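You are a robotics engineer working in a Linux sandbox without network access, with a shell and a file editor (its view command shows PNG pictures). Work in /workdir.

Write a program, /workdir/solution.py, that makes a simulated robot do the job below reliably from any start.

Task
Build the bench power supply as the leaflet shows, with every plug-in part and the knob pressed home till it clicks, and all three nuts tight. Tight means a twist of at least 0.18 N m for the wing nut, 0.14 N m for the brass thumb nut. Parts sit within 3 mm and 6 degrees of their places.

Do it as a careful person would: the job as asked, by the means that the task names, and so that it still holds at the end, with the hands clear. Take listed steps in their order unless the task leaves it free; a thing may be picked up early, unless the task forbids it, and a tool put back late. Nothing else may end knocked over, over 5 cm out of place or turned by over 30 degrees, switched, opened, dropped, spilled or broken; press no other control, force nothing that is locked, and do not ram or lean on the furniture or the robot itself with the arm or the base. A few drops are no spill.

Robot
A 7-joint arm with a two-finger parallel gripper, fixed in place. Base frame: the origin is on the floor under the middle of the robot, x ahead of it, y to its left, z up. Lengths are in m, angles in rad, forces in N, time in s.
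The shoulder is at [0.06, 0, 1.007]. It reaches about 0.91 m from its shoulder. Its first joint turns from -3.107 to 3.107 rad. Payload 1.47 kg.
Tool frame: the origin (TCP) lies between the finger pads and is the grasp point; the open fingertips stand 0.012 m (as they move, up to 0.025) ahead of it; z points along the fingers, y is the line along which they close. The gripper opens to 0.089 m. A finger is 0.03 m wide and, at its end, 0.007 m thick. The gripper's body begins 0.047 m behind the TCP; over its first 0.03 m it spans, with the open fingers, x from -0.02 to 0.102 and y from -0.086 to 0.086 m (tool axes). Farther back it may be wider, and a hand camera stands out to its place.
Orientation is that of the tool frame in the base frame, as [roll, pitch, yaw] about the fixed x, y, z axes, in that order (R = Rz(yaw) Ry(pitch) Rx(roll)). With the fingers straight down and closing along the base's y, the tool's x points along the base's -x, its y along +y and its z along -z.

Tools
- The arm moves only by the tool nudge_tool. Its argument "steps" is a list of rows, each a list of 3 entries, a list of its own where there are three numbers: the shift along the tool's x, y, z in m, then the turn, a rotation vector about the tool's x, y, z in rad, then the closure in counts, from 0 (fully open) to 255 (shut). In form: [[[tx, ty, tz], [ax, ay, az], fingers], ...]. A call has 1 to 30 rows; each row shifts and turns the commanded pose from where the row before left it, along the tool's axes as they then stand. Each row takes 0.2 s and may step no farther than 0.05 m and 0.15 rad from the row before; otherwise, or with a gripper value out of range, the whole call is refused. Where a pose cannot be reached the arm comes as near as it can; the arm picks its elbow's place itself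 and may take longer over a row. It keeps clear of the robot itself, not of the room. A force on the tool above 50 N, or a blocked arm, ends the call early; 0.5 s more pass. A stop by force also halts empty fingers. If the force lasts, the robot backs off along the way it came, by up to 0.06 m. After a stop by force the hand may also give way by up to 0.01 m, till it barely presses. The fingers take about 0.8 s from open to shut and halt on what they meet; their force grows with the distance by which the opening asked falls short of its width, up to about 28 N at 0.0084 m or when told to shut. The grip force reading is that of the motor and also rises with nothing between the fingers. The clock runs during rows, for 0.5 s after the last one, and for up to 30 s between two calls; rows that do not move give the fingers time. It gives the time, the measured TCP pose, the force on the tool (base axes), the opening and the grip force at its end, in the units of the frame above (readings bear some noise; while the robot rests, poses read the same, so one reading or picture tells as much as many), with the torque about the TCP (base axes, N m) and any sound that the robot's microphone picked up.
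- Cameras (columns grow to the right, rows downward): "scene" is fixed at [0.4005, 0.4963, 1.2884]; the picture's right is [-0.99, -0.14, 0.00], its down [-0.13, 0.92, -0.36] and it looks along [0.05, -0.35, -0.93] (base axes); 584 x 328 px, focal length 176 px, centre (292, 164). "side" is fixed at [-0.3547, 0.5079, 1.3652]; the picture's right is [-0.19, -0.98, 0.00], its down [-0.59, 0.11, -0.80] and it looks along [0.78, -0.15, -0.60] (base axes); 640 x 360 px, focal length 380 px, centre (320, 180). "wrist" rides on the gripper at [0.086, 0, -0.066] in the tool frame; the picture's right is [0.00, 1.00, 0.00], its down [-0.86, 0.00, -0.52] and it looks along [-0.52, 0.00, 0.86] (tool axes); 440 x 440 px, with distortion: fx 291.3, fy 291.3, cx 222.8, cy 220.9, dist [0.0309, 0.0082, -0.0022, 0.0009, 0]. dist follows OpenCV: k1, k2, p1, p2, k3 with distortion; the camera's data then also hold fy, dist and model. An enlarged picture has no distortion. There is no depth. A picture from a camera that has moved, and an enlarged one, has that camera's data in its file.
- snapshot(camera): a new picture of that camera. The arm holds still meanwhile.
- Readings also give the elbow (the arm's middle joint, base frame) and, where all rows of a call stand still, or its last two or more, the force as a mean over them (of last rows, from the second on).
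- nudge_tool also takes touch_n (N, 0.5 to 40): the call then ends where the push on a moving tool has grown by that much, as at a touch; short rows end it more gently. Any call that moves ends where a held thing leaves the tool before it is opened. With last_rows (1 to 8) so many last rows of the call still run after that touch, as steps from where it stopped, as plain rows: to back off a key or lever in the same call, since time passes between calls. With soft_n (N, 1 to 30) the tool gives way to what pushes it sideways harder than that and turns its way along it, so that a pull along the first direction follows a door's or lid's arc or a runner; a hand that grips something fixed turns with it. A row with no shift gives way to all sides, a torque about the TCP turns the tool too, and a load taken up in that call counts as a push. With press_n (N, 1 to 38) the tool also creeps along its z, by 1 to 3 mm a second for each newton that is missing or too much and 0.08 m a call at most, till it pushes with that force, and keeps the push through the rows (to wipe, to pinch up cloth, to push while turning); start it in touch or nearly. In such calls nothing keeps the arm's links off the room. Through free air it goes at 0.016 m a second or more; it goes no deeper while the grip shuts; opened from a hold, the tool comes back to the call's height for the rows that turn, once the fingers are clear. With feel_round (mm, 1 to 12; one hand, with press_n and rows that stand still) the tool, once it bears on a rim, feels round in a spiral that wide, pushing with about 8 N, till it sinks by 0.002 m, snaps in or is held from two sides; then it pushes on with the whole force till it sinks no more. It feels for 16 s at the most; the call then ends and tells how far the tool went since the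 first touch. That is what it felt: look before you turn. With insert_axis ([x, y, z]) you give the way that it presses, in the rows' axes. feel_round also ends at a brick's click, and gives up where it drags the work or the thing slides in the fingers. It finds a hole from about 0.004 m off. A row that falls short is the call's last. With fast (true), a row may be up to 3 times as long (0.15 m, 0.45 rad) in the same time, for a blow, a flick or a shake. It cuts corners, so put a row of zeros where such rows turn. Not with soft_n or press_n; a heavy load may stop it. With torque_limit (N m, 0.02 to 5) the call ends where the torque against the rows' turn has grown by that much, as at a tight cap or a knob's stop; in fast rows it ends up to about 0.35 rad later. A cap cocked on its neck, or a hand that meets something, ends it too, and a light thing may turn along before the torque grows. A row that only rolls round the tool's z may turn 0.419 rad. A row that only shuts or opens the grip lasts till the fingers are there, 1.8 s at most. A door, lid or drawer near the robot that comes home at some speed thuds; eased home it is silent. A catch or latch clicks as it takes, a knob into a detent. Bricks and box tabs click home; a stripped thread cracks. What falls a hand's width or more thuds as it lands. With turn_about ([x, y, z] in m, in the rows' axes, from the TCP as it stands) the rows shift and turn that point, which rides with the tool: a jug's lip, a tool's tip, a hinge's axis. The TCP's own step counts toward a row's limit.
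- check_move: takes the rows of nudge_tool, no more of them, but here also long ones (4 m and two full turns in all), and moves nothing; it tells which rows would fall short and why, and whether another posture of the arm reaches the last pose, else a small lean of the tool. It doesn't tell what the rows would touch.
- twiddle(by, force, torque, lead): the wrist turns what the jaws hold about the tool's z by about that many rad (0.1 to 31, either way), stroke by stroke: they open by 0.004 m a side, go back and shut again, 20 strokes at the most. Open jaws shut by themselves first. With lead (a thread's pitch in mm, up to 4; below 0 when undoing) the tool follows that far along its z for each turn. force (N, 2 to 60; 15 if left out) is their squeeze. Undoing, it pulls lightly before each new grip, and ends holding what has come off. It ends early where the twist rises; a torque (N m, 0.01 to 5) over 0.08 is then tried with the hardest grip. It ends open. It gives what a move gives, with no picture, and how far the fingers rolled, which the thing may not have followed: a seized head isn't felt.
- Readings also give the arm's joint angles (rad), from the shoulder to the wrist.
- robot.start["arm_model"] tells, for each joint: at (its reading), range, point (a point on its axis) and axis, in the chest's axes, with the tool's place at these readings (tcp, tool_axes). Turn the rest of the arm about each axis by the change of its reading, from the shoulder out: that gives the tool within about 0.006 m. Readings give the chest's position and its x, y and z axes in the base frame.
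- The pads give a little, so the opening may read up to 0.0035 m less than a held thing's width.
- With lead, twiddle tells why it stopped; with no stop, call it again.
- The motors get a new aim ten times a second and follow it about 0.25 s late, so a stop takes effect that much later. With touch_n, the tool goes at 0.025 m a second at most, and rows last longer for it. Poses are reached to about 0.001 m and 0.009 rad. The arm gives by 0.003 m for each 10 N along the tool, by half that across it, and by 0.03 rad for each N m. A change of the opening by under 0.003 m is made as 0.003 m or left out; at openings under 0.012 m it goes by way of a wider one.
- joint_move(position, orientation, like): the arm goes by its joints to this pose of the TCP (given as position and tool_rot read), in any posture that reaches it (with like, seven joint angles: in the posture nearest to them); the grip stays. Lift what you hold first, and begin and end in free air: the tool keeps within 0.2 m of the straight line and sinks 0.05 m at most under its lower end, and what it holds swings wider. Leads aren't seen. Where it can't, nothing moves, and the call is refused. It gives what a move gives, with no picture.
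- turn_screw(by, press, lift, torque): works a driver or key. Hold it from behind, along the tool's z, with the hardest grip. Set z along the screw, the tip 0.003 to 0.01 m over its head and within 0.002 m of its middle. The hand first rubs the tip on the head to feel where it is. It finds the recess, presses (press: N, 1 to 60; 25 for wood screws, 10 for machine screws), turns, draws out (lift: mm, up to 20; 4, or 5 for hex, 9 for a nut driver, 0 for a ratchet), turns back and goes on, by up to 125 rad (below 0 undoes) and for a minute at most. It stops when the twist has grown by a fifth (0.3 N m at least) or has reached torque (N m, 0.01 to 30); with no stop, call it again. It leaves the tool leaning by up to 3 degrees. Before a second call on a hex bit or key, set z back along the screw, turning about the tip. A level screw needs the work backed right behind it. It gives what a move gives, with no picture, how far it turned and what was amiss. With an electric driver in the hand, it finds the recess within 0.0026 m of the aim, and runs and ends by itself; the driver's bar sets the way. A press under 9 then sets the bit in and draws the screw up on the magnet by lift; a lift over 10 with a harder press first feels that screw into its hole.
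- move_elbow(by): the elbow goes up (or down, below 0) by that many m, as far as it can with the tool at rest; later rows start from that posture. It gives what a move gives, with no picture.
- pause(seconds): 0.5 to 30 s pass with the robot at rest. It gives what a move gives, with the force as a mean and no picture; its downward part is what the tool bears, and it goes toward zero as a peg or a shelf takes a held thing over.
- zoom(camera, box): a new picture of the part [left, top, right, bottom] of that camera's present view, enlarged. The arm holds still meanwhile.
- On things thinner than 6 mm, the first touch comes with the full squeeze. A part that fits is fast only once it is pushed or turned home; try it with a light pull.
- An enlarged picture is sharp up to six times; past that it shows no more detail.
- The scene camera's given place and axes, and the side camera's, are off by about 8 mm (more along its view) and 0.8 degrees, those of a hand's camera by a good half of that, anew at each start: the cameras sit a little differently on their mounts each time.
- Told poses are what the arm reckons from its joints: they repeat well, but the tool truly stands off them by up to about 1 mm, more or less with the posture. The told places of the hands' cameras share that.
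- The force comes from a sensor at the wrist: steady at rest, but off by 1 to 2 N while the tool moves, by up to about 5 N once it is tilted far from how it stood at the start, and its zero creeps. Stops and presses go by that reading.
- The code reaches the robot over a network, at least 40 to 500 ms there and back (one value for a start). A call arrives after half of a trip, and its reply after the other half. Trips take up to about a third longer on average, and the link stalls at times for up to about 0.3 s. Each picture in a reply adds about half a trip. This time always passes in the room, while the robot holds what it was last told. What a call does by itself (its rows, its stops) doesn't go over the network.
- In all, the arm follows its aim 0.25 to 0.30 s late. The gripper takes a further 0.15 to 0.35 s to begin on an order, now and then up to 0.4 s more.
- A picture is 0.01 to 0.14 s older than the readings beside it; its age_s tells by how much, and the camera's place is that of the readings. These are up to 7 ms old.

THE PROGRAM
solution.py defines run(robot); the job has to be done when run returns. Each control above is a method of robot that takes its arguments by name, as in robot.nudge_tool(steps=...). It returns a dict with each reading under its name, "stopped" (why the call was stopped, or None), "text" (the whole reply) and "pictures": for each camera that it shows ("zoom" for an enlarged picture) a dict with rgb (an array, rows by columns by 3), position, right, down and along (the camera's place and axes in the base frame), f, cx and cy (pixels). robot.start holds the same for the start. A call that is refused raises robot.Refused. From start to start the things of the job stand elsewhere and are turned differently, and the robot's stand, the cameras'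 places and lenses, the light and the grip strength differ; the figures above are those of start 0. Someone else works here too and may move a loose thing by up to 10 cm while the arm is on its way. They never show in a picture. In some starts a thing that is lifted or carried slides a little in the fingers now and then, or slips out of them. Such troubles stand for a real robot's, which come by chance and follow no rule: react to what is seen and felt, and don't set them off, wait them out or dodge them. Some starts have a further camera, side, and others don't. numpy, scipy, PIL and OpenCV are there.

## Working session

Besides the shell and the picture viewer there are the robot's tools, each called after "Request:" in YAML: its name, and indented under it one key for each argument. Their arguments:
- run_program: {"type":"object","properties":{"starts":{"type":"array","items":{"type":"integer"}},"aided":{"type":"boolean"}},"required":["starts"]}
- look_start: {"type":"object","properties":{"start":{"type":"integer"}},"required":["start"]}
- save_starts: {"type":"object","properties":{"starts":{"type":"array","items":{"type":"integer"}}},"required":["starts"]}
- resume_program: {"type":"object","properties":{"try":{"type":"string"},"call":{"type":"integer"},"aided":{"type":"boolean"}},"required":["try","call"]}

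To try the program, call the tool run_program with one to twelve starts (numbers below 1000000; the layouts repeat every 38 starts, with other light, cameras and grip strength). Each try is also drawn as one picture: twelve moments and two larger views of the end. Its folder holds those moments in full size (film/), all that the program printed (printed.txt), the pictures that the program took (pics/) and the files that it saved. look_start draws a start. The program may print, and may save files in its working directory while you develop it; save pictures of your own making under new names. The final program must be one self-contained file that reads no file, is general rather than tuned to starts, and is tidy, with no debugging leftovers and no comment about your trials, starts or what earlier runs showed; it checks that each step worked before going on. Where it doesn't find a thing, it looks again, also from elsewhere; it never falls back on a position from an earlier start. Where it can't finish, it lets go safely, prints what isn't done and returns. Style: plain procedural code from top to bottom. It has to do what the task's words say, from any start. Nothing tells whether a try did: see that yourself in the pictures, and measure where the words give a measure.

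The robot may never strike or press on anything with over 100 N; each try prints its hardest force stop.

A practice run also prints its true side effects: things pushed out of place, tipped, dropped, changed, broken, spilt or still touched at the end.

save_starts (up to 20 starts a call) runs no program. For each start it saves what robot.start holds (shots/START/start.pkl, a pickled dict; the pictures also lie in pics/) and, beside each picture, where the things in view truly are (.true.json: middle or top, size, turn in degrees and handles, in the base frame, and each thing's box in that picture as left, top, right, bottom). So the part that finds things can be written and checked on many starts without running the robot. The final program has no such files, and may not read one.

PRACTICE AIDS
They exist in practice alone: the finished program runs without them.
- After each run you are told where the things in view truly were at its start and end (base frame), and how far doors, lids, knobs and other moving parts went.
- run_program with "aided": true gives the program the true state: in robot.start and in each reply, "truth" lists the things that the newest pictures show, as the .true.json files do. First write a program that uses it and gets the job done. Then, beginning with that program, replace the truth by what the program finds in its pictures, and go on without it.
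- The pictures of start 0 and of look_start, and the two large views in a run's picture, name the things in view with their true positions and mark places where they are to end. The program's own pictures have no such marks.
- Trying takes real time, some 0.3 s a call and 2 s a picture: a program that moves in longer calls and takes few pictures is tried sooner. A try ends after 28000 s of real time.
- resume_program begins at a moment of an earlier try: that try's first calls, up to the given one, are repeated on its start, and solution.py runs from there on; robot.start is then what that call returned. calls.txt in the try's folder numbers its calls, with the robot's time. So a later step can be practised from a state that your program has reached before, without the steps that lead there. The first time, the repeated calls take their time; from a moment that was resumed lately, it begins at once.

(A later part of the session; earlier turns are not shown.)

```bash
cd /workdir && cat src/a_geom.py src/b_models.py
```

```text
import cv2
import numpy as np
from scipy.spatial.transform import Rotation

UP = np.array([0.0, 0.0, 1.0])
OPEN = 89.0


# ---------------------------------------------------------------- poses

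def unit(v):
    v = np.asarray(v, float)
    return v / np.maximum(np.linalg.norm(v, axis=-1, keepdims=True), 1e-12)


def turn(axis, degrees):
    return Rotation.from_rotvec(unit(axis) * np.radians(degrees)).as_matrix()


def frame(position=(0, 0, 0), axes=np.eye(3)):
    pose = np.eye(4)
    pose[:3, :3], pose[:3, 3] = axes, position
    return pose


def inverse(pose):
    return frame(-pose[:3, :3].T @ pose[:3, 3], pose[:3, :3].T)


def apply(pose, points):
    return np.asarray(points, float) @ pose[:3, :3].T + pose[:3, 3]


def shifted(pose, offset):
    return frame(offset) @ pose


def raised(pose, height):
    return shifted(pose, UP * height)


def twist(step):
    """The pose made by a shift (mm) and a rotation vector (rad)."""
    return frame(step[:3], Rotation.from_rotvec(step[3:]).as_matrix())


def rotation_vector(axes):
    return Rotation.from_matrix(axes[:3, :3]).as_rotvec()


def degrees_between(a, b):
    return np.degrees(np.arccos(np.clip(unit(a) @ unit(b), -1, 1)))


def swing(a, b):
    """The shortest rotation that takes direction a to direction b."""
    return turn(np.cross(a, b), degrees_between(a, b))


# ---------------------------------------------------------------- shapes

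def prism(low, high, colour, fillet=0.0):
    """A convex solid between two rings of corners."""
    low, high = np.array(low, float), np.array(high, float)
    middle = (low.mean(0) + high.mean(0)) / 2
    sides = np.cross(np.roll(low, -1, 0) - low, high - low)
    cap = np.cross(low[1] - low[0], low[2] - low[1])
    normals = unit(np.vstack([sides, cap, cap]))
    anchors = np.vstack([low, low[0], high[0]])
    normals *= np.sign(np.sum(normals * (anchors - middle), 1))[:, None]
    return dict(low=low, high=high, normals=normals, offsets=np.sum(normals * anchors, 1),
                colour=colour, fillet=fillet)


def box(x, y, z, colour, fillet=0.0, at=(0, 0)):
    """A box of x by y, from z[0] up to z[1]."""
    ring = np.array([[-x, -y], [x, -y], [x, y], [-x, y]]) / 2 + at
    return prism(np.c_[ring, [z[0]] * 4], np.c_[ring, [z[1]] * 4], colour, fillet)


def rod(diameter, z, colour, fillet=0.0, at=(0, 0), top=None, sides=28):
    """A cylinder, or a cone's stump if its top has another diameter."""
    angles = (np.arange(sides) + 0.5) * 2 * np.pi / sides
    ring = np.c_[np.cos(angles), np.sin(angles)] / 2
    return prism(np.c_[ring * diameter + at, [z[0]] * sides],
                 np.c_[ring * (top or diameter) + at, [z[1]] * sides], colour, fillet)


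def moved(solids, pose):
    return [prism(apply(pose, s['low']), apply(pose, s['high']), s['colour'], s['fillet'])
            for s in solids]


def inside(solids, points, margin=0.0):
    found = np.zeros(len(points), bool)
    for s in solids:
        found |= (points @ s['normals'].T - s['offsets']).max(1) < margin
    return found


def hidden(solids, points, eye):
    """Which points have one of the solids between them and the eye."""
    rays = unit(eye - points)
    found = np.zeros(len(points), bool)
    for s in solids:
        room = s['offsets'] - 0.05 - points @ s['normals'].T
        rate = rays @ s['normals'].T
        reach = room / np.where(np.abs(rate) < 1e-9, 1e-9, rate)
        enter = np.where(rate < 0, reach, 0.0).max(1)
        leave = np.where(rate >= 0, reach, 1e9).min(1)
        found |= np.maximum(enter, 0.0) < leave
    return found


def edge_samples(solids, spacing):
    """Rows of point, direction, the two faces' normals, fillet, length and offset along all edges."""
    rows = []
    for s in solids:
        low, high, normals, n = s['low'], s['high'], s['normals'], len(s['low'])
        for i in range(n):
            j = (i + 1) % n
            for a, b, other in ((low[i], low[j], n), (high[i], high[j], n + 1),
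                                (low[i], high[i], (i - 1) % n)):
                length = np.linalg.norm(b - a)
                count = max(1, int(length / spacing + 0.37))
                if length > 0.3:
                    rest = np.r_[(b - a) / length, normals[i], normals[other], s['fillet'],
                                 length / count, 0, 0, 0]
                    rows += [np.r_[a + (b - a) * (k + 0.5) / count, rest] for k in range(count)]
    rows = np.array(rows)
    return rows[~inside(solids, rows[:, :3], -0.1)]


def face_samples(solids, spacing):
    """Points on the outside of the solids, with their normals times their areas and colours."""
    points, areas, colours = [], [], []
    for s in solids:
        low, high, n = s['low'], s['high'], len(s['low'])
        quads = [(low[i], low[(i + 1) % n], high[(i + 1) % n], high[i], i) for i in range(n)]
        for ring, face in ((low, n), (high, n + 1)):
            quads += [(ring[i], ring[i + 1], ring[n - 2 - i], ring[n - 1 - i], face)
                      for i in range(n // 2 - 1)]
        for a, b, c, d, face in quads:
            whole = np.linalg.norm(np.cross(c - a, d - b)) / 2
            count = max(1, round(whole / spacing ** 2))
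            order = np.arange(count)[:, None]
            u, v = (order + 0.5) / count, ((order + len(points)) * 0.618034) % 1
            u, v = (u, v) if np.linalg.norm(b - a) > np.linalg.norm(d - a) else (v, u)
            area = whole / count
            points.append((a + (b - a) * u) * (1 - v) + (d + (c - d) * u) * v)
            areas += [s['normals'][face] * area] * len(u)
            colours += [s['colour']] * len(u)
    points, areas, colours = np.vstack(points), np.array(areas), np.array(colours)
    outer = ~inside(solids, points + 0.02 * unit(areas))
    return points[outer], areas[outer], colours[outer]


# ---------------------------------------------------------------- the kit and the bench
# A part's frame has its origin in the middle of the face it sits on, and its axes as mounted.

def pins(x, y, places):
    return [box(x, y, (-6, 0), 'steel', at=place) for place in places]


def hole(diameter, z, at=(0, 0), colour='hole'):
    return rod(diameter, (z - 0.05, z + 0.05), colour, at=at, sides=16)


def relay(colour):
    return [box(21, 28, (0, 5), 'black', 0.8), box(21, 28, (5, 34), colour, 1.0),
            box(12.4, 4, (34, 34.8), 'black', at=(0, 9)),
            *pins(5, 1.6, [(-5, 7), (5, 7)]), *pins(1.6, 5.6, [(0, -7)])]


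def fuse(colour):
    return [box(29, 9, (0, 19), colour, 0.7), box(29, 10.2, (19, 22), colour, 0.5),
            *pins(8, 1.6, [(-8.5, 0), (8.5, 0)])]


def wing(side):
    ring = [(5, 2.3), (8.9, 2.3), (16, 10.3), (16, 16.7), (10, 16.7), (5, 8.2)]
    return prism([(side * x, -1.5, z) for x, z in ring], [(side * x, 1.5, z) for x, z in ring],
                 'steel')


def kind(solids, colour, symmetry, grips, **more):
    """symmetry: like turns about z (0 if round). grips: closing axis, width, z from and to,
    half breadth of the face that the pads meet, and its x and y if it is off the middle."""
    return dict(dict(solids=solids, colour=colour, symmetry=symmetry, grips=grips, holders=[],
                     spins=symmetry == 0, reversible=False, squeeze=OPEN), **more)


RELAY_GRIPS = [('y', 28, 0, 34, 10.5), ('x', 21, 0, 34, 14), ('z', 40.4, 14.2, 14.2, 2)]
FUSE_GRIPS = [('y', 10.2, 0, 22, 14.5), ('x', 29, 0, 22, 4.5), ('z', 28, 8, 8, 1)]
KINDS = {
    'rubber pad': kind([rod(54, (0, 2.6), 'rubber', 0.4, sides=32), hole(7, 2.6), hole(7, 0)],
                       'rubber', 0, [('x', 54, 0, 2.6, 0)], reversible=True, squeeze=4.0),
    'transformer': kind([rod(50.2, (0, 4), 'copper', top=58.2, sides=32),
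                         rod(58.2, (4, 24), 'copper', sides=32),
                         rod(58.2, (24, 28), 'copper', top=50.2, sides=32),
                         rod(28, (-0.05, 28.05), 'core')],
                        'copper', 0, [('x', 58.2, 4, 24, 0), ('z', 28, 14, 14, 25)],
                        reversible=True),
    'clamp disc': kind([rod(48, (0, 2), 'black', sides=32), rod(47.4, (2, 6), 'steel', 0.3, sides=32),
                        hole(7, 6), hole(7, 0)], 'steel', 0, [('x', 48, 0, 6, 0)]),
    'wing nut': kind([rod(13.6, (0, 8.5), 'steel', 0.5), hole(6.5, 0), hole(6.5, 8.5),
                      wing(-1), wing(1)],
                     'steel', 2, [('y', 3, 13, 16.7, 13), ('x', 31.6, 10.3, 16.7, 0, 0, -1.5),
                                  ('z', 16.7, 8.3, 8.3, 2)], spins=True),
    'capacitor': kind([rod(22.8, (0, 1.1), 'blue', top=25), rod(25, (1.1, 2), 'blue'),
                       rod(25.04, (2, 6.1), 'steel'), rod(25, (6.1, 30.8), 'blue'),
                       rod(25.04, (30.8, 35), 'yellow'), rod(25, (35, 41), 'blue'),
                       rod(25, (41, 42), 'blue', top=23), rod(19.7, (42, 42.3), 'steel')],
                      'blue', 0, [('x', 25, 2, 41, 0), ('z', 42.3, 21, 21, 9)]),
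    'rectifier': kind([box(28, 28, (0, 11), 'black', 0.8), box(28, 28, (11, 14), 'steel'),
                       *[box(1.6, 28, (14, 30), 'steel', at=(x, 0))
                         for x in np.linspace(-13.2, 13.2, 6)],
                       *pins(6, 1.6, [(-8, -8), (8, -8), (-8, 8), (8, 8)])],
                      'steel', 2, [('x', 28, 0, 30, 14), ('y', 28, 0, 30, 14), ('z', 36, 12, 12, 7)]),
    'terminal block': kind([box(13, 31, (0, 23), 'green', 0.7),
                            *pins(2, 2, [(0, -10), (0, 0), (0, 10)]),
                            *[rod(5.6, (23, 23.3), 'steel', at=(0, y), sides=12) for y in (-10, 0, 10)]],
                           'green', 2, [('x', 13, 0, 23, 15.5), ('y', 31, 0, 23, 6.5), ('z', 29.3, 8.6, 8.6, 1)],
                           holders=[(345, 30)]),
    'regulator card': kind([box(12, 60, (0, 10), 'black', 0.3),
                            box(1.6, 58, (10, 52.2), 'card', at=(-4, 0)),
                            box(9.2, 26, (18.3, 50.8), 'black', 0.3, at=(1.4, 13.9)),
                            *[box(7.3, 9, (39.3, 49.1), 'blue', 0.7, at=(0.45, y)) for y in (-8.1, -20.1)],
                            box(7.3, 9, (20.3, 30), 'yellow', 0.7, at=(0.45, -15)),
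                            *pins(1.6, 17, [(0, 14)]), *pins(1.6, 27, [(0, -13)])],
                           'card', 1, [('x', 10.8, 22, 50.8, 8, 0.6, 7), ('y', 60, 0, 10, 5)],
                           holders=[(345, 130)]),
    'orange relay': kind(relay('orange'), 'orange', 1, RELAY_GRIPS),
    'white relay': kind(relay('white'), 'white', 1, RELAY_GRIPS),
    'purple relay': kind(relay('purple'), 'purple', 1, RELAY_GRIPS),
    'red fuse': kind(fuse('red'), 'red', 2, FUSE_GRIPS, holders=[(-200, 90), (-200, 145)]),
    'yellow fuse': kind(fuse('yellow'), 'yellow', 2, FUSE_GRIPS, holders=[(-200, 90), (-200, 145)]),
    'spacer': kind([rod(14, (0, 35), 'white', 0.7), hole(5.8, 0), hole(5.8, 35)], 'white', 0,
                   [('x', 14, 0, 35, 0), ('z', 35, 17.5, 17.5, 5)], reversible=True),
    'meter panel': kind([box(180, 40, (0, 6), 'black'), box(52, 28, (6, 13), 'white', 0.5, at=(-22, 0)),
                         box(44, 20, (13, 13.05), 'red', at=(-22, 0)),
                         rod(11.6, (6, 8), 'steel', at=(34, 0), sides=12),
                         rod(6, (8, 17.3), 'steel', 0.7, at=(34, 0), sides=16),
                         hole(6.3, 6, (-75, 0)), hole(6.3, 6, (75, 0))],
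                        'red', 1, [('y', 40, 0, 6, 20)], mark=(-22, 0, 13)),
    'knob': kind([rod(22.1, (0, 10.5), 'red'), rod(22.1, (10.5, 14.5), 'red'),
                  rod(22.1, (14.5, 17), 'red', top=19), hole(6.5, 0)],
                 'red', 0, [('x', 22.1, 0, 15, 0), ('z', 17, 8.5, 8.5, 8)]),
    'thumb nut': kind([rod(12.7, (0, 3), 'brass'), rod(20, (3, 13), 'brass', 0.5),
                       hole(5.6, 0), hole(5.6, 13)],
                      'brass', 0, [('x', 20, 3, 13, 0), ('z', 13, 6.5, 6.5, 5)]),
}

# The leaflet's steps in their order: the part, its seat, how it is fixed, and how far above its
# seat it meets its stud or socket.
LEAFLET = [
    ('rubber pad', (-97, 209, 12), 'slide', 45), ('transformer', (-97, 209, 14.6), 'slide', 42.4),
    ('clamp disc', (-97, 209, 42.6), 'slide', 14.4), ('wing nut', (-97, 209, 48.6), 'screw', 8.4),
    ('capacitor', (20, 216, 12), 'plug', 12.2), ('capacitor', (64, 216, 12), 'plug', 12.2),
    ('rectifier', (-30, 216, 20), 'plug', 8),
    ('terminal block', (116, 132, 20), 'plug', 8), ('regulator card', (114, 206, 20), 'plug', 8),
    ('orange relay', (-12, 158, 20), 'plug', 8), ('white relay', (26, 158, 20), 'plug', 8),
    ('purple relay', (64, 158, 20), 'plug', 8),
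    ('yellow fuse', (-62, 144, 20), 'plug', 8), ('red fuse', (-108, 144, 20), 'plug', 8),
    ('spacer', (-75, 100, 12), 'slide', 47), ('spacer', (75, 100, 12), 'slide', 47),
    ('meter panel', (0, 100, 47), 'slide', 12),
    ('thumb nut', (-75, 100, 53), 'screw', 6), ('thumb nut', (75, 100, 53), 'screw', 6),
    ('knob', (34, 100, 55), 'plug', 9.3),
]

BOARD_MIDDLE = np.array([0.0, 162.3, 12.0])
SOCKETS = [
    *[box(26.8, 33.8, (12, 28), 'black', at=(x, 158)) for x in (-12, 26, 64)],
    *[box(34.8, 14.8, (12, 28), 'black', at=(x, 144)) for x in (-108, -62)],
    box(33.8, 33.8, (12, 28), 'ivory', at=(-30, 216)),
    box(17.9, 65.9, (12, 28), 'ivory', at=(114, 206)),
    box(18.8, 36.8, (12, 28), 'card', at=(116, 132)),
    *[rod(31.2, (12, 24.2), 'mirror', at=(x, 216)) for x in (20, 64)],
    *[hole(28.7, 24.2, (x, 216), 'mirror') for x in (20, 64)],
    *[rod(4.9, (12, 59), 'mirror', 1.0, at=(x, 100), sides=12) for x in (-75, 75)],
    rod(5.9, (12, 57), 'mirror', 1.0, at=(-97, 209), sides=12),
]
BOARD = [box(268, 170, (0, 10), 'steel', at=BOARD_MIDDLE[:2]),
         box(262, 164, (10, 12), 'board', at=BOARD_MIDDLE[:2])]
HOLDERS = [
    *[box(27, 34, (0, 8), 'black', at=(x, 215)) for x in (200, 260, 320)],
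    *[box(35, 15, (0, 8), 'black', at=(-200, y)) for y in (90, 145)],
    box(19, 37, (0, 8), 'black', at=(345, 30)), box(34, 34, (0, 8), 'black', at=(-265, 210)),
    box(18, 66, (0, 8), 'black', at=(345, 130)),
]
RESTS = [
    *[box(20, 8, (0, 6), 'wood', at=(x, y)) for x in (-124, 124) for y in (73, 251.5)],
    *[box(8, 20, (0, 6), 'wood', at=(x, y)) for x in (-139, 139) for y in (86, 238.5)],
    *[rod(5.5, (0, 10), 'wood', at=(x, 69), sides=8) for x in (187, 241)],
    *[rod(30, (0, 10), 'wood', at=(-340, y)) for y in (30, 210)],
    *[rod(5.5, (10, 18), 'wood', at=(-340, y), sides=8) for y in (30, 210)],
    *[box(12, 40, (0, 10), 'wood', at=(x, 0)) for x in (-50, 50)],
]
DESK_TOP = -11.0
GROUND = [box(1310, 600, (-30, DESK_TOP - 0.1), 'wood', at=(211, 218)),
          box(872, 590, (-20, DESK_TOP), 'mat', at=(-2, 217)),
          box(792, 305, (DESK_TOP, -0.1), 'wood', at=(0, 108.5)),
          box(786, 299, (-1, 0), 'plate', at=(0, 108.5))]
FURNITURE = [
    prism([(-214, 277, -11), (214, 277, -11), (214, 430, -11), (-214, 430, -11)],
          [(-214, 423, 255), (214, 423, 255), (214, 430, 255), (-214, 430, 255)], 'any'),
    box(296, 230, (-11, 80), 'any', at=(378, 392)), box(210, 220, (-11, 82), 'any', at=(-333, 400)),
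    box(190, 215, (-11, 28), 'any', at=(600, 100)), box(300, 300, (-11, 36), 'any', at=(572, -237)),
    box(240, 260, (-11, 150), 'any', at=(600, -240)), box(1400, 40, (-11, 900), 'any', at=(100, 530)),
]


def make_shape(solids, spacing, samples=450):
    """Solids with samples of their edges and of their coloured faces."""
    corners = np.vstack([np.vstack([s['low'], s['high']]) for s in solids])
    middle = (corners.min(0) + corners.max(0)) / 2
    area = np.linalg.norm(face_samples(solids, 5)[1], axis=1).sum()
    points, areas, colours = face_samples(solids, np.sqrt(area / samples))
    shown = np.isin(colours, MATERIALS) & ~inside(solids, points + 4.2 * unit(areas))
    edges = edge_samples(solids, spacing)
    hull = np.vstack([edges[::len(edges) // 90 + 1, :3], corners[::len(corners) // 70 + 1]])
    return dict(solids=solids, edges=edges, corners=corners, middle=middle,
                radius=np.linalg.norm(corners - middle, axis=1).max(),
                hull=hull, body=hull[hull[:, 2] > -0.1],
                faces=(points[shown].astype('f4'), areas[shown].astype('f4'),
                       np.array([MATERIALS.index(c) for c in colours[shown]])))


def make_parts():
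    """One record for each part of the leaflet; its pose is None until it has been found."""
    shapes = {name: {**info, **make_shape(info['solids'], 2.5 if name == 'meter panel' else 1.2)}
              for name, info in KINDS.items()}
    return [dict(name=name, shape=shapes[name], seat=frame(seat), fixing=fixing, entry=entry,
                 pose=None, last=np.zeros(3), failed=[], misses=0, placed=False, done=False)
            for name, seat, fixing, entry in LEAFLET]


def middle_of(part):
    return apply(part['pose'], part['shape']['middle'])


def lose(part, place):
    """Notes that the part is no longer known to be anywhere, and where it was last."""
    part.update(pose=None, last=place, placed=False)


def solids_of(parts):
    return [s for p in parts if p['pose'] is not None for s in moved(p['shape']['solids'], p['pose'])]


def others(job, part=None):
    return [p for p in job['parts'] if p is not part and p is not job['held']]


def fixtures(job):
    return HOLDERS + RESTS + moved(BOARD + SOCKETS, job['board'])


# ---------------------------------------------------------------- the hand

LENS = frame((86.45, 0, -66.25), np.array([[0, 1, 0], [-0.8563, 0, -0.5165], [-0.5165, 0, 0.8563]]).T)


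def tip_depth(gap):
    """How far the fingertips stand ahead of the TCP."""
    return 25.0 - 0.0108 * (gap / 2 - 9.8) ** 2


def finger_solids(gap):
    tip, solids = tip_depth(gap), []
    for side in (-1, 1):
        solids += [box(32, 8, (tip - 40, tip + 0.5), 'any', at=(0, side * (gap / 2 + 3.5))),
                   box(19, 8, (tip - 45, tip - 7), 'any', at=(0, side * (gap / 2 + 10.5))),
                   box(30, 45, (-80, tip - 39), 'any', at=(0, side * (gap / 2 + 24)))]
    return solids


def lattice(xs, ys, zs):
    return np.stack(np.meshgrid(xs, ys, zs), -1).reshape(-1, 3).astype(float)


def finger_points(width, gap):
    """Points round the fingers as they close from this gap on a thing of this width."""
    tip = max(tip_depth(width), tip_depth(gap))
    pad = np.linspace(width / 2 + 0.7, gap / 2 + 7, 5)
    back = gap / 2 + np.array([10.5, 13.5])
    one = np.vstack([
        lattice(np.linspace(-13.5, 13.5, 10), pad, [tip]),
        lattice([-15.5, 15.5], pad, tip - np.array([2, 5, 8, 12, 16, 21, 27, 33, 39])),
        lattice([-7, -2, 2, 7], back, [tip - 8]),
        lattice([-8.5, 8.5], back, tip - np.array([11, 17, 24, 32])),
        *[lattice([-14, 0, 14], [gap / 2 + y], [tip - z])
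          for y, z in ((10, 39), (17, 41), (23, 47), (30, 51), (37, 53), (44, 55))]])
    return np.vstack([one, one * [1, -1, 1]])


BODY_POINTS = np.vstack([
    lattice(np.linspace(-23, 23, 5), np.linspace(-48, 48, 9), [-47]),
    *[lattice([-x, x], np.linspace(-48, 48, 9), [z]) for x, z in ((27, -62), (30, -80), (36, -115))],
    lattice([-54, -42], [-18, -6, 6, 18], [-79, -100, -121]),
    *[lattice([x], [-12, 0, 12], [z])
      for x, z in ((74, -76), (84, -67), (94, -61), (101, -72), (108, -83), (60, -92), (48, -102))],
    *[lattice([50 * np.cos(a)], [50 * np.sin(a)], [-150, -190]) for a in np.arange(12) * np.pi / 6]])


# ---------------------------------------------------------------- room to move

MAP_CORNER = np.array([-620.0, -300.0])
MAP_SIZE = (860, 1340)
MARGINS = (0.7, 1.5, 3.0, 5.0)


def draw_heights(heights, solids):
    for s in solids:
        corners = np.vstack([s['low'], s['high']])[:, :2] - MAP_CORNER
        x0, y0 = np.maximum(np.floor(corners.min(0)).astype(int), 0)
        x1, y1 = np.minimum(np.ceil(corners.max(0)).astype(int) + 1, MAP_SIZE[::-1])
        if x1 <= x0 or y1 <= y0:
            continue
        x, y = np.meshgrid(np.arange(x0, x1) + MAP_CORNER[0], np.arange(y0, y1) + MAP_CORNER[1])
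        top, bottom = np.full(x.shape, 1e4), np.full(x.shape, -1e4)
        for (nx, ny, nz), offset in zip(s['normals'], s['offsets']):
            level = (offset + 0.3 * np.hypot(nx, ny) - nx * x - ny * y) / (nz if abs(nz) > 1e-6 else 1e-6)
            top, bottom = (np.minimum(top, level), bottom) if nz >= -1e-6 else (top, np.maximum(bottom, level))
        patch = heights[y0:y1, x0:x1]
        patch[:] = np.where(top >= bottom, np.maximum(patch, top), patch)
    return heights


def widen(heights, margin):
    reach = int(np.ceil(margin))
    x, y = np.meshgrid(*[np.arange(-reach, reach + 1)] * 2)
    return cv2.dilate(heights, (np.hypot(x, y) <= margin + 0.35).astype('u1'))


def height_maps(job, part=None):
    """The height of all things but this part and the held one, widened by each of the margins."""
    heights = draw_heights(job['ground'].copy(), fixtures(job) + solids_of(others(job, part)) + job['felt'])
    return {margin: widen(heights, margin) for margin in (*MARGINS, 9.0)}


def cell(x, y):
    left, front = (MAP_CORNER - 0.5).tolist()
    return (np.clip(y - front, 0, MAP_SIZE[0] - 1).astype('i4') * MAP_SIZE[1]
            + np.clip(x - left, 0, MAP_SIZE[1] - 1).astype('i4'))


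def height_at(heights, points):
    return heights.take(cell(points[..., 0], points[..., 1]))


def headroom(heights, poses, points):
    """How far the points could sink, at each of the poses, before they touch."""
    x, y, z = (np.asarray(poses, 'f4')[..., i, :] @ np.vstack([points.T, np.ones(len(points))]).astype('f4')
               for i in range(3))
    return (z - heights.take(cell(x, y))).min(-1)
```

```bash
cd /workdir && cat src/c_edges.py src/d_find.py
```

```text
# ---------------------------------------------------------------- fitting a shape to edges

def project(view, points):
    """Pixels and depths of points of the bench frame."""
    local = (points - view['camera'][:3, 3]) @ view['camera'][:3, :3]
    depth = np.maximum(local[..., 2], 1.0)
    return local[..., :2] * (view['f'] / depth)[..., None] + view['centre'], depth


def within(view, pixels, border=0):
    height, width = view['rgb'].shape[:2]
    return ((pixels >= border) & (pixels <= np.array([width, height]) - 1 - border)).all(-1)


def outline(shape, pose, view, screens=()):
    """The shape's edge points that the view sees: indices, places in the shape's frame."""
    rows = shape['edges']
    eye = apply(inverse(pose), view['camera'][:3, 3])
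    rays = unit(eye - rows[:, :3])
    first, second, fillet = rows[:, 6:9], rows[:, 9:12], rows[:, 12:13]
    facing_a, facing_b = np.sum(rays * first, 1), np.sum(rays * second, 1)
    bend = np.sum(first * second, 1)
    rim = facing_a * facing_b < 0
    crease = (np.minimum(facing_a, facing_b) > 0.12) & (bend < 0.85)
    end_on = np.abs(np.sum(rays * rows[:, 3:6], 1)) > 0.97
    outward = unit(np.cross(rows[:, 3:6], rays))
    outward *= np.sign(np.sum(outward * (first + second), 1))[:, None]
    outward[~rim] = unit(first + second)[~rim]
    points = rows[:, :3] + rows[:, 14:17] + fillet * (outward - (first + second) / (1 + bend)[:, None])
    seen = np.where((rim | crease) & ~end_on)[0]
    seen = seen[within(view, project(view, apply(pose, points[seen]))[0], 4)]
    seen = seen[~hidden(shape['solids'], rows[seen, :3], eye)]
    seen = seen[~hidden(screens, apply(pose, rows[seen, :3]), view['camera'][:3, 3])]
    return seen, points[seen]


def match_edges(shape, pose, view, reach, screens=()):
    """For each edge point, the nearest clear edge of the picture within reach (mm)."""
    seen, points = outline(shape, pose, view, screens)
    if len(seen) == 0:
        return None
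    pixels, depth = project(view, apply(pose, points))
    ahead = project(view, apply(pose, points + shape['edges'][seen, 3:6]))[0] - pixels
    scale = view['f'] / np.median(depth)
    along = unit(ahead)
    across = along[:, ::-1] * [-1, 1]
    span = max(2.5, reach * scale)
    pitch = max(0.7, span / 14)
    steps = np.arange(-int(span / pitch) - 2, int(span / pitch) + 3) * pitch
    line = pixels[:, None] + across[:, None] * steps[None, :, None]
    picture = view['smooth'] if pitch > 1.5 else view['tone']
    profile = sum(cv2.remap(picture, (line + along[:, None] * side).astype('f4'), None,
                            cv2.INTER_LINEAR, borderMode=cv2.BORDER_REPLICATE)
                  for side in np.array([-1, 0, 1]) * max(1.2, 0.3 * scale)) / 3
    slope = np.linalg.norm(profile[:, 2:] - profile[:, :-2], axis=2) / (2 * pitch)
    left, middle, right = slope[:, :-2], slope[:, 1:-1], slope[:, 2:]
    strength = middle / (middle + 6.0) * ((middle >= left) & (middle > right) & (middle > 1.5))
    best = np.argmax(strength * np.exp(-0.5 * (steps[2:-2] / (0.75 * span)) ** 2), 1)
    left, middle, right, strength = (a[np.arange(len(best)), best]
                                     for a in (left, middle, right, strength))
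    fraction = 0.5 * (left - right) / np.minimum(left - 2 * middle + right, -1e-6)
    offset = steps[2:-2][best] + np.clip(fraction, -0.5, 0.5) * pitch
    return dict(view=view, seen=seen, points=points, across=across, scale=scale,
                found=pixels + across * offset[:, None], strength=strength,
                length=shape['edges'][seen, 13] * np.linalg.norm(ahead, axis=1) / scale)


def misfit(match, pose):
    """How far (mm) the edges found lie beside the edges of the shape at this pose."""
    pixels = project(match['view'], apply(pose, match['points']))[0]
    return np.sum((pixels - match['found']) * match['across'], 1) / match['scale']


def solve(errors, weights, size, reach, prior):
    """Robust Gauss-Newton; prior(x) gives extra errors that are not down-weighted."""
    x = np.zeros(size)
    probes = np.eye(size) * 1e-5
    error, extra = errors(x), prior(x)
    slopes = np.array([errors(p) - error for p in probes]).T / 1e-5
    extra_slopes = np.array([prior(p) - extra for p in probes]).T / 1e-5
    for width in (1.0, 0.6, 0.4, 0.3, 0.25):
        w = weights / (1 + ((error + slopes @ x) / (width * reach)) ** 2) ** 2
        x = -np.linalg.solve(slopes.T @ (slopes * w[:, None]) + extra_slopes.T @ extra_slopes,
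                             slopes.T @ (w * error) + extra_slopes.T @ extra)
    return x


def fit_edges(shape, pose, views, reaches=(2.5, 1.5, 1.0, 0.6, 0.5), screens=(), belief=None):
    """Refines a pose; belief(pose) gives errors for what else is known about it."""
    damping = np.array([1, 1, 1, 10, 10, 10]) * 0.25
    for reach in reaches:
        matches = [match_edges(shape, pose, v, reach, [*screens, *v['screens']]) for v in views]
        matches = [m for m in matches if m]
        if not matches:
            break
        step = solve(
            lambda x: np.concatenate([misfit(m, pose @ twist(x)) for m in matches]),
            np.concatenate([m['strength'] * m['length'] for m in matches]), 6, reach,
            lambda x: np.r_[x * damping, belief(pose @ twist(x)) if belief else []])
        pose = pose @ twist(step)
    return pose


def edge_support(shape, pose, views, screens=()):
    """The length (mm) of the shape's edges that the views confirm, and the length in view."""
    confirmed = total = 0.0
    for view in views:
        m = match_edges(shape, pose, view, 0.6, [*screens, *view['screens']])
        if m:
            near = np.exp(-0.5 * (misfit(m, pose) / max(0.3, 0.8 / m['scale'])) ** 2)
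            confirmed += np.sum(m['length'] * near * np.minimum(1, m['strength'] / 0.4))
            total += m['length'].sum()
    return confirmed, total


def edge_share(shape, pose, views, screens=()):
    confirmed, length = edge_support(shape, pose, views, screens)
    return confirmed / (length + 1)


def as_seen(shape, pose, view):
    """The shape with its edges moved to where the view shows them; faint ones count for less."""
    match, rows = match_edges(shape, pose, view, 0.6, view['screens']), shape['edges'].copy()
    clear = match['strength'] > 0.3
    depth = project(view, apply(pose, match['points']))[1]
    offsets = -misfit(match, pose) * match['scale'] * depth / view['f'] * clear
    rows[match['seen'], 14:17] += offsets[:, None] * match['across'] @ view['camera'][:3, :2].T @ pose[:3, :3]
    rows[match['seen'][~clear], 13] *= 0.3
    return dict(shape, edges=rows)


def scan_edges(shape, poses, shifts, view, screens=()):
    """For each pose and each shift of it, how well the shape's outline lies on edges of the picture."""
    across, down = (cv2.Sobel(view['tone'], -1, *order) / 8 for order in ((1, 0), (0, 1)))
    slopes = [np.linalg.norm(across * np.cos(a) + down * np.sin(a), axis=2) for a in np.arange(8) * np.pi / 8]
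    ridges = np.array([s / (s + 5) - cv2.GaussianBlur(s / (s + 5), (0, 0), 5) for s in slopes])
    scores = np.zeros((len(poses), len(shifts)))
    for row, pose in zip(scores, poses):
        seen, points = outline(shape, pose, view, [*screens, *view['screens']])
        seen, points = seen[::len(seen) // 160 + 1], points[::len(seen) // 160 + 1]
        ahead = np.subtract(*(project(view, apply(pose, points + k * shape['edges'][seen, 3:6]))[0] for k in (1, 0)))
        way = np.round(np.arctan2(-ahead[:, 0], ahead[:, 1]) * 8 / np.pi).astype(int) % 8
        length = shape['edges'][seen, 13] * np.linalg.norm(ahead, axis=1)
        pixels = (project(view, apply(pose, points) + shifts[:, None])[0] + 0.5).astype(int)
        x, y = np.moveaxis(np.clip(pixels, 0, np.array(ridges.shape[:0:-1]) - 1), 2, 0)
        row[:] = ridges[way, y, x] @ length / (length.sum() + 1)
    return scores


# ---------------------------------------------------------------- finding a shape by its colours

# How each material looks, from shade to gleam, in a picture where the plate is PLATE.
PLATE = np.array([125.0, 145.0, 165.0])
LOOKS = {
    'plate': [(42, 48, 53), (125, 145, 165), (160, 184, 205)],
    'mat': [(42, 58, 46), (108, 152, 128), (135, 190, 158)],
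    'wood': [(75, 56, 36), (200, 159, 109), (250, 208, 150)],
    'board': [(80, 48, 20), (197, 120, 46), (222, 133, 30), (150, 88, 22), (175, 112, 64), (235, 160, 98)],
    'black': [(48, 36, 26), (12, 11, 9), (50, 50, 50), (106, 103, 103)],
    'hole': [(10, 9, 7), (40, 36, 22), (100, 96, 88)],
    'core': [(110, 42, 5), (60, 18, 3), (18, 15, 13), (88, 84, 87)],
    'white': [(66, 67, 62), (130, 125, 110), (162, 158, 147), (255, 250, 244), (310, 310, 305)],
    'ivory': [(100, 70, 40), (147, 125, 90), (230, 225, 207), (290, 288, 275), (130, 125, 105)],
    'steel': [(45, 45, 42), (120, 112, 92), (190, 180, 160), (330, 330, 330), (200, 205, 210),
              (95, 110, 120), (50, 60, 62)],
    'red': [(65, 28, 29), (142, 38, 34), (255, 72, 60), (190, 78, 78), (255, 110, 105), (295, 190, 190)],
    'rubber': [(65, 28, 22), (188, 90, 76), (235, 130, 115)],
    'copper': [(45, 24, 12), (95, 39, 9), (193, 87, 27), (260, 165, 95)],
    'orange': [(85, 46, 30), (180, 104, 68), (150, 80, 32), (280, 165, 72), (300, 190, 95), (275, 220, 172)],
    'yellow': [(88, 74, 32), (230, 202, 110), (268, 243, 97), (305, 270, 155), (245, 236, 170)],
    'brass': [(48, 33, 8), (62, 62, 28), (90, 80, 38), (215, 162, 48), (250, 195, 66), (290, 260, 115),
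              (330, 330, 270)],
    'green': [(32, 54, 35), (60, 97, 63), (110, 198, 108), (120, 202, 128), (160, 240, 170)],
    'card': [(30, 48, 26), (55, 106, 69), (95, 155, 108), (120, 165, 138)],
    'blue': [(27, 41, 58), (43, 68, 105), (66, 108, 184), (90, 132, 208), (138, 175, 238)],
    'purple': [(36, 29, 47), (75, 57, 96), (156, 104, 200), (172, 106, 220), (175, 128, 215), (215, 170, 250)],
}
MATERIALS = list(LOOKS)
BACKGROUNDS = ('wood', 'mat', 'plate', 'board')


def likelihoods(gain):
    """For 32 levels of red, green and blue, the log-likelihood of each material."""
    levels = lattice(*[np.arange(32) * 8 + 3.5] * 3)[:, [1, 0, 2]].astype('f4')
    table = []
    for looks in LOOKS.values():
        chain = np.vstack([np.linspace(a, b, int(np.abs(np.subtract(a, b)).max() / 9) + 2)
                           for a, b in zip(looks, looks[1:])])
        chain = np.minimum(chain * gain, 252).astype('f4')
        squares = np.sum(levels ** 2, 1)[:, None] - 2 * levels @ chain.T + np.sum(chain ** 2, 1)
        table.append(-0.5 * (squares / (5.5 + 0.03 * chain.max(1)) ** 2).min(1))
    return np.maximum(np.array(table).T, -8)


def silhouette(view, solid):
    """The corners, in pixels, of as much of a solid as lies before the camera, or None."""
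    corners = np.vstack([solid['low'], solid['high']])
    depth = (corners - view['camera'][:3, 3]) @ view['camera'][:3, 2] - 15
    front, back = depth > 0, depth <= 0
    if front.any():
        share = (depth[front, None] / (depth[front, None] - depth[back]))[..., None]
        cuts = corners[front, None] * (1 - share) + corners[back] * share
        pixels = project(view, np.vstack([corners[front], cuts.reshape(-1, 3)]))[0]
        if (pixels.max(0) > 0).all() and (pixels.min(0) < view['rgb'].shape[1::-1]).all():
            return cv2.convexHull(np.round(pixels).astype('i4'))
    return None


def paint(view, picture, solids, value):
    for corners in (silhouette(view, solid) for solid in solids):
        if corners is not None:
            cv2.fillConvexPoly(picture, corners, value)
    return picture


def explain(view, explained, mask, colour):
    """Notes that this colour is to be expected in and round the mask."""
    at = np.flatnonzero(cv2.dilate(mask, np.ones((5, 5))))
    fits = view['table'][view['levels'].flat[at], MATERIALS.index(colour)] if colour in LOOKS else -1
    explained.flat[at] = np.maximum(explained.flat[at], fits)


def read_colours(job, view):
    """Sets the view's colour table, for the exposure that the bench's own surfaces show."""
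    ground = np.full(view['rgb'].shape[:2], 255, 'u1')
    for solid in GROUND + moved(BOARD, job['board']):
        paint(view, ground, [solid], MATERIALS.index(solid['colour']))
    sight = np.zeros_like(ground)
    sight[1:-1, 1:-1] = 1
    paint(view, sight, view['screens'], 0)
    ratios = [np.ones(1)]
    for name in BACKGROUNDS:
        shown = view['tone'][::3, ::3][(ground + 1)[::3, ::3] * sight[::3, ::3] == MATERIALS.index(name) + 1]
        ratio = shown / LOOKS[name][1] / job['cast']
        ratios.append(ratio[ratio.max(1) < 1.3 * ratio.min(1), 1])
    gain = job['cast'] * np.median(np.concatenate(ratios))
    view.update(table=likelihoods(gain), levels=(view['tone'].astype('i4') // 8) @ [1024, 32, 1],
                sight=sight, gain=gain, ground=ground)
    view['bare'] = np.where(ground == 255, -1, np.maximum(view['table'].max(1) - 2.5, -4)[view['levels']])
    for name in BACKGROUNDS:
        explain(view, view['bare'], (ground == MATERIALS.index(name)).astype('u1'), name)


def expect(job, view, solids):
    """Sets, for each pixel, how well the bench and these solids explain it."""
    if 'table' not in view:
        read_colours(job, view)
    view['explained'] = view['bare'].copy()
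    for colour in {s['colour'] for s in solids}:
        mask = paint(view, np.zeros_like(view['sight']), [s for s in solids if s['colour'] == colour], 1)
        explain(view, view['explained'], mask, colour)


def evidence(view, points, materials):
    """How much each point's pixel speaks for its material, and whether it is in sight."""
    pixels = project(view, points)[0] + 0.5
    height, width = view['levels'].shape
    at = (np.clip(pixels[..., 1], 0, height - 1).astype('i4') * width
          + np.clip(pixels[..., 0], 0, width - 1).astype('i4'))
    fits = view['table'].take(view['levels'].take(at) * len(MATERIALS) + materials)
    return np.maximum(fits - view['explained'].take(at), -2.5), view['sight'].take(at)


def colour_scores(shape, poses, views):
    """The evidence over the shape's silhouette at each pose, and the silhouette's area (mm2)."""
    own_points, own_areas, materials = shape['faces']
    turned = np.swapaxes(poses[:, :3, :3], 1, 2).astype('f4')
    points, areas = own_points @ turned + poses[:, None, :3, 3].astype('f4'), own_areas @ turned
    score = area = count = 0.0
    for view in views:
        rays = view['camera'][:3, 3].astype('f4') - points
        facing = np.einsum('ijk,ijk->ij', areas, rays) * view['range'] ** 2
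        facing /= np.linalg.norm(rays.mean(1, keepdims=True), axis=2) ** 3
        value, in_sight = evidence(view, points, materials)
        weight = np.maximum(facing, 0) * in_sight
        if len(poses) == 1:
            eye = apply(inverse(poses[0]), view['camera'][:3, 3])
            weight *= ~hidden(shape['solids'], own_points + 0.1 * unit(own_areas), eye)
        score, area, count = score + weight * value, area + weight, count + in_sight
    count = np.maximum(count, 1)
    return np.sum(score / count, 1), np.sum(area / count, 1)


def jiggle(poses, centre, shifts, turns):
    """Copies of each pose, shifted at random and turned at random about the shape's centre."""
    random = np.random.default_rng(int(abs(poses.sum()) * 1e3))
    poses = np.repeat(poses[:, None], 24, 1)
    sizes = random.uniform(0.2, 1, (*poses.shape[:2], 1)) * (np.arange(24) > 0)[:, None]
    spin = Rotation.from_rotvec((random.normal(size=(*poses.shape[:2], 3)) * sizes
                                 * np.radians(turns)).reshape(-1, 3)).as_matrix()
    pivots = poses[..., :3, :3] @ centre + poses[..., :3, 3]
    poses[..., :3, :3] = spin.reshape(*poses.shape[:2], 3, 3) @ poses[..., :3, :3]
    poses[..., :3, 3] = (pivots + random.normal(size=pivots.shape) * sizes * shifts
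                         - poses[..., :3, :3] @ centre)
    return poses


def climb(poses, centre, score, shifts, turns, rounds=12):
    """Random hill climbing from each of the poses."""
    for size in np.geomspace(1, 0.2, rounds):
        tries = jiggle(poses, centre, np.multiply(shifts, size), np.multiply(turns, size))
        scores = score(tries.reshape(-1, 4, 4)).reshape(len(poses), -1)
        poses = tries[np.arange(len(poses)), scores.argmax(1)]
    return poses, scores.max(1)


def resting_turns(shape):
    """One rotation for each side that the shape can rest on, the upright one first."""
    ups = [(0, 0, 1), (0, 0, -1), (0, 1, 0), (1, 0, 0), (0, -1, 0), (-1, 0, 0)]
    ups = ups[:{0: 3, 1: 6, 2: 4}[shape['symmetry']]]
    turns = [np.eye(3), turn((1, 0, 0), 180), *[swing(up, UP) for up in ups[2:]]]
    return turns[:1] + turns[2:] if shape['reversible'] else turns


def likely_places(shape, views, floor, low, high):
    """Up to four places within the bounds where the shape's main colour is seen."""
    xs, ys = np.arange(low[0], high[0], 2.0), np.arange(low[1], high[1], 2.0)
    grid = lattice(xs, ys, [0])
    grid[:, 2] = height_at(floor[0], grid) + min(shape['radius'] / 2, 14)
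    total, count = np.zeros(len(grid)), 0.5
    for view in views:
        value, in_sight = evidence(view, grid, MATERIALS.index(shape['colour']))
        total, count = total + np.maximum(value, -0.3) * in_sight, count + in_sight
    heat = cv2.GaussianBlur((total / count).reshape(len(ys), len(xs)), (0, 0), min(shape['radius'] / 5, 6))
    peaks = np.flatnonzero((heat == cv2.dilate(heat, np.ones((13, 13)))) & (heat > max(0.1, 0.3 * heat.max())))
    return grid[peaks[np.argsort(-heat.flat[peaks])[:4]]]


def seeing(views, point):
    return [v for v in views if within(v, project(v, point)[0], -30)]


def resting_scores(shape, poses, views, floor):
    """The colour evidence, less a penalty for sinking into the floor or floating over it."""
    gap = np.maximum(-headroom(floor[0], poses, shape['body']), headroom(floor[1], poses, shape['hull']))
    return colour_scores(shape, poses, views)[0] - np.maximum(gap - 1, 0) * shape['radius'] * 2


def flat_poses(shape, place, views, floor):
    """The likely poses of a shape that lies flat near a place, as score, side and pose."""
    def score(poses):
        return resting_scores(shape, poses, views, floor)

    starts, sides, mark = [], [], np.array(shape.get('mark', shape['middle']))
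    for side, rest in enumerate(resting_turns(shape)):
        yaws = range(0, 360, 20) if shape['symmetry'] or abs(rest[2, 2]) < 0.5 else [0]
        poses = np.array([frame(place + (x, y, 0), turn(UP, yaw) @ rest) @ frame(-mark)
                          for yaw in yaws for x in (-6, 0, 6) for y in (-6, 0, 6)])
        poses[:, 2, 3] -= headroom(floor[0], poses, shape['body'])
        scores = score(poses).reshape(len(yaws), 9)
        best = scores.max(1)
        peaks = np.flatnonzero((best >= np.roll(best, 1)) & (best >= np.roll(best, -1)))
        for i in sorted(peaks, key=lambda i: -best[i])[:4]:
            starts.append(poses[9 * i + scores[i].argmax()])
            sides.append(side)
    poses, scores = climb(np.array(starts), mark, score, 3.0, (0, 0, 10), 7)
    return list(zip(scores, sides, poses))


def in_holder(pose):
    return pose[2, 2] > 0.95 and inside(HOLDERS, apply(pose, [(0, 0, -4)])).any()


def bearing_points(shape, pose):
    """The points that a shape may rest on; in a holder its pins bear nothing."""
    return shape['body' if in_holder(pose) else 'hull']


def at_rest(shape, pose, floor, flat):
    """A belief that the shape stays on what is under it, and with the same side up if it is flat."""
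    points = bearing_points(shape, pose)
    under = height_at(floor[0], apply(pose, points))

    def belief(other):
        gap = (apply(other, points)[:, 2] - under).min()
        return np.r_[3 * gap / np.hypot(1, gap / 6), (other[2, :3] - pose[2, :3]) * 1000 * flat]
    return belief


def merit(shape, pose, views, screens, flat=True):
    """Colour and edge evidence for a pose, as shares of what could be had, and in all."""
    score, area = np.ravel(colour_scores(shape, pose[None], views))
    colour, edges = score / (area + 1) / 2.5, edge_share(shape, pose, views, screens)
    return dict(pose=pose, area=area, colour=colour, edges=edges, flat=flat,
                total=area ** 0.6 * (colour + 0.3) * (edges if flat else edges - 0.045))


def refine(shape, start, views, floor, screens, flat):
    """The pose that a rough one leads to, lying flat or leaning."""
    def score(poses):
        return resting_scores(shape, poses, views, floor)

    pose = climb(start[None], shape['middle'], score, 2.0, (0, 0, 4) if flat else 5, 7)[0][0]
    pose = fit_edges(shape, pose, views, (1.8, 1.2, 0.9, 0.7) if flat else (3, 2.2, 1.6, 1.2, 0.9, 0.7),
                     screens, at_rest(shape, pose, floor, flat))
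    return merit(shape, pose, views, screens, flat)


def leanings(shape, pose):
    """The pose, tipped by a good bit in each of four ways."""
    middle = apply(pose, shape['middle'])
    along = unit(pose[:3, 2] * [1, 1, 0] if abs(pose[2, 2]) < 0.7 else pose[:3, 0] * [1, 1, 0])
    return [frame(middle, turn(axis, angle)) @ frame(-middle) @ pose
            for axis in (along, np.cross(UP, along)) for angle in (-24, 24)]


def floor_of(job):
    """The height of the fixed things and the fitted parts, narrowed and widened a little."""
    heights = draw_heights(job['ground'].copy(), fixtures(job) + solids_of(p for p in job['parts'] if p['done']))
    return -widen(-heights, 1.5), widen(heights, 1.5)


def near(solids, point, distance):
    return [s for s in solids if np.max(s['normals'] @ point - s['offsets']) < distance]


def find_part(job, part, views, low, high):
    """The best pose of a part within the bounds, as merit() gives it, or None."""
    shape, known = part['shape'], fixtures(job) + solids_of(others(job, part))
    for view in views:
        expect(job, view, known + FURNITURE)
    found = []
    for number, place in enumerate(likely_places(shape, views, job['floor'], low, high)):
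        found += [(score, (number, side), pose)
                  for score, side, pose in flat_poses(shape, place, seeing(views, place), job['floor'])]
    found.sort(key=lambda f: -f[0])
    chosen, tried = [], []
    for score, side, pose in found:
        if score > max(0, 0.5 * found[0][0]) and tried.count(side) < 2 and len(tried) < 9:
            chosen.append(pose)
            tried += [side] * (1 if shape['symmetry'] else 2)

    def rate(pose, flat):
        middle = apply(pose, shape['middle'])
        return refine(shape, pose, seeing(views, middle), job['floor'], near(known, middle, 45), flat)

    if part['pose'] is not None and seeing(views, middle_of(part)):
        chosen.append(part['pose'])
    rated = sorted((rate(pose, True) for pose in chosen), key=lambda r: -r['total'])
    for first in rated[:4]:
        if first['total'] > 0.7 * rated[0]['total'] and not (in_holder(first['pose']) and first['edges'] > 0.6):
            tipped = leanings(shape, first['pose']) if rated[0]['edges'] < 0.68 else []
            rated += [rate(pose, False) for pose in (first['pose'], *tipped)]
    return max(rated, key=lambda r: r['total'], default=None)
```

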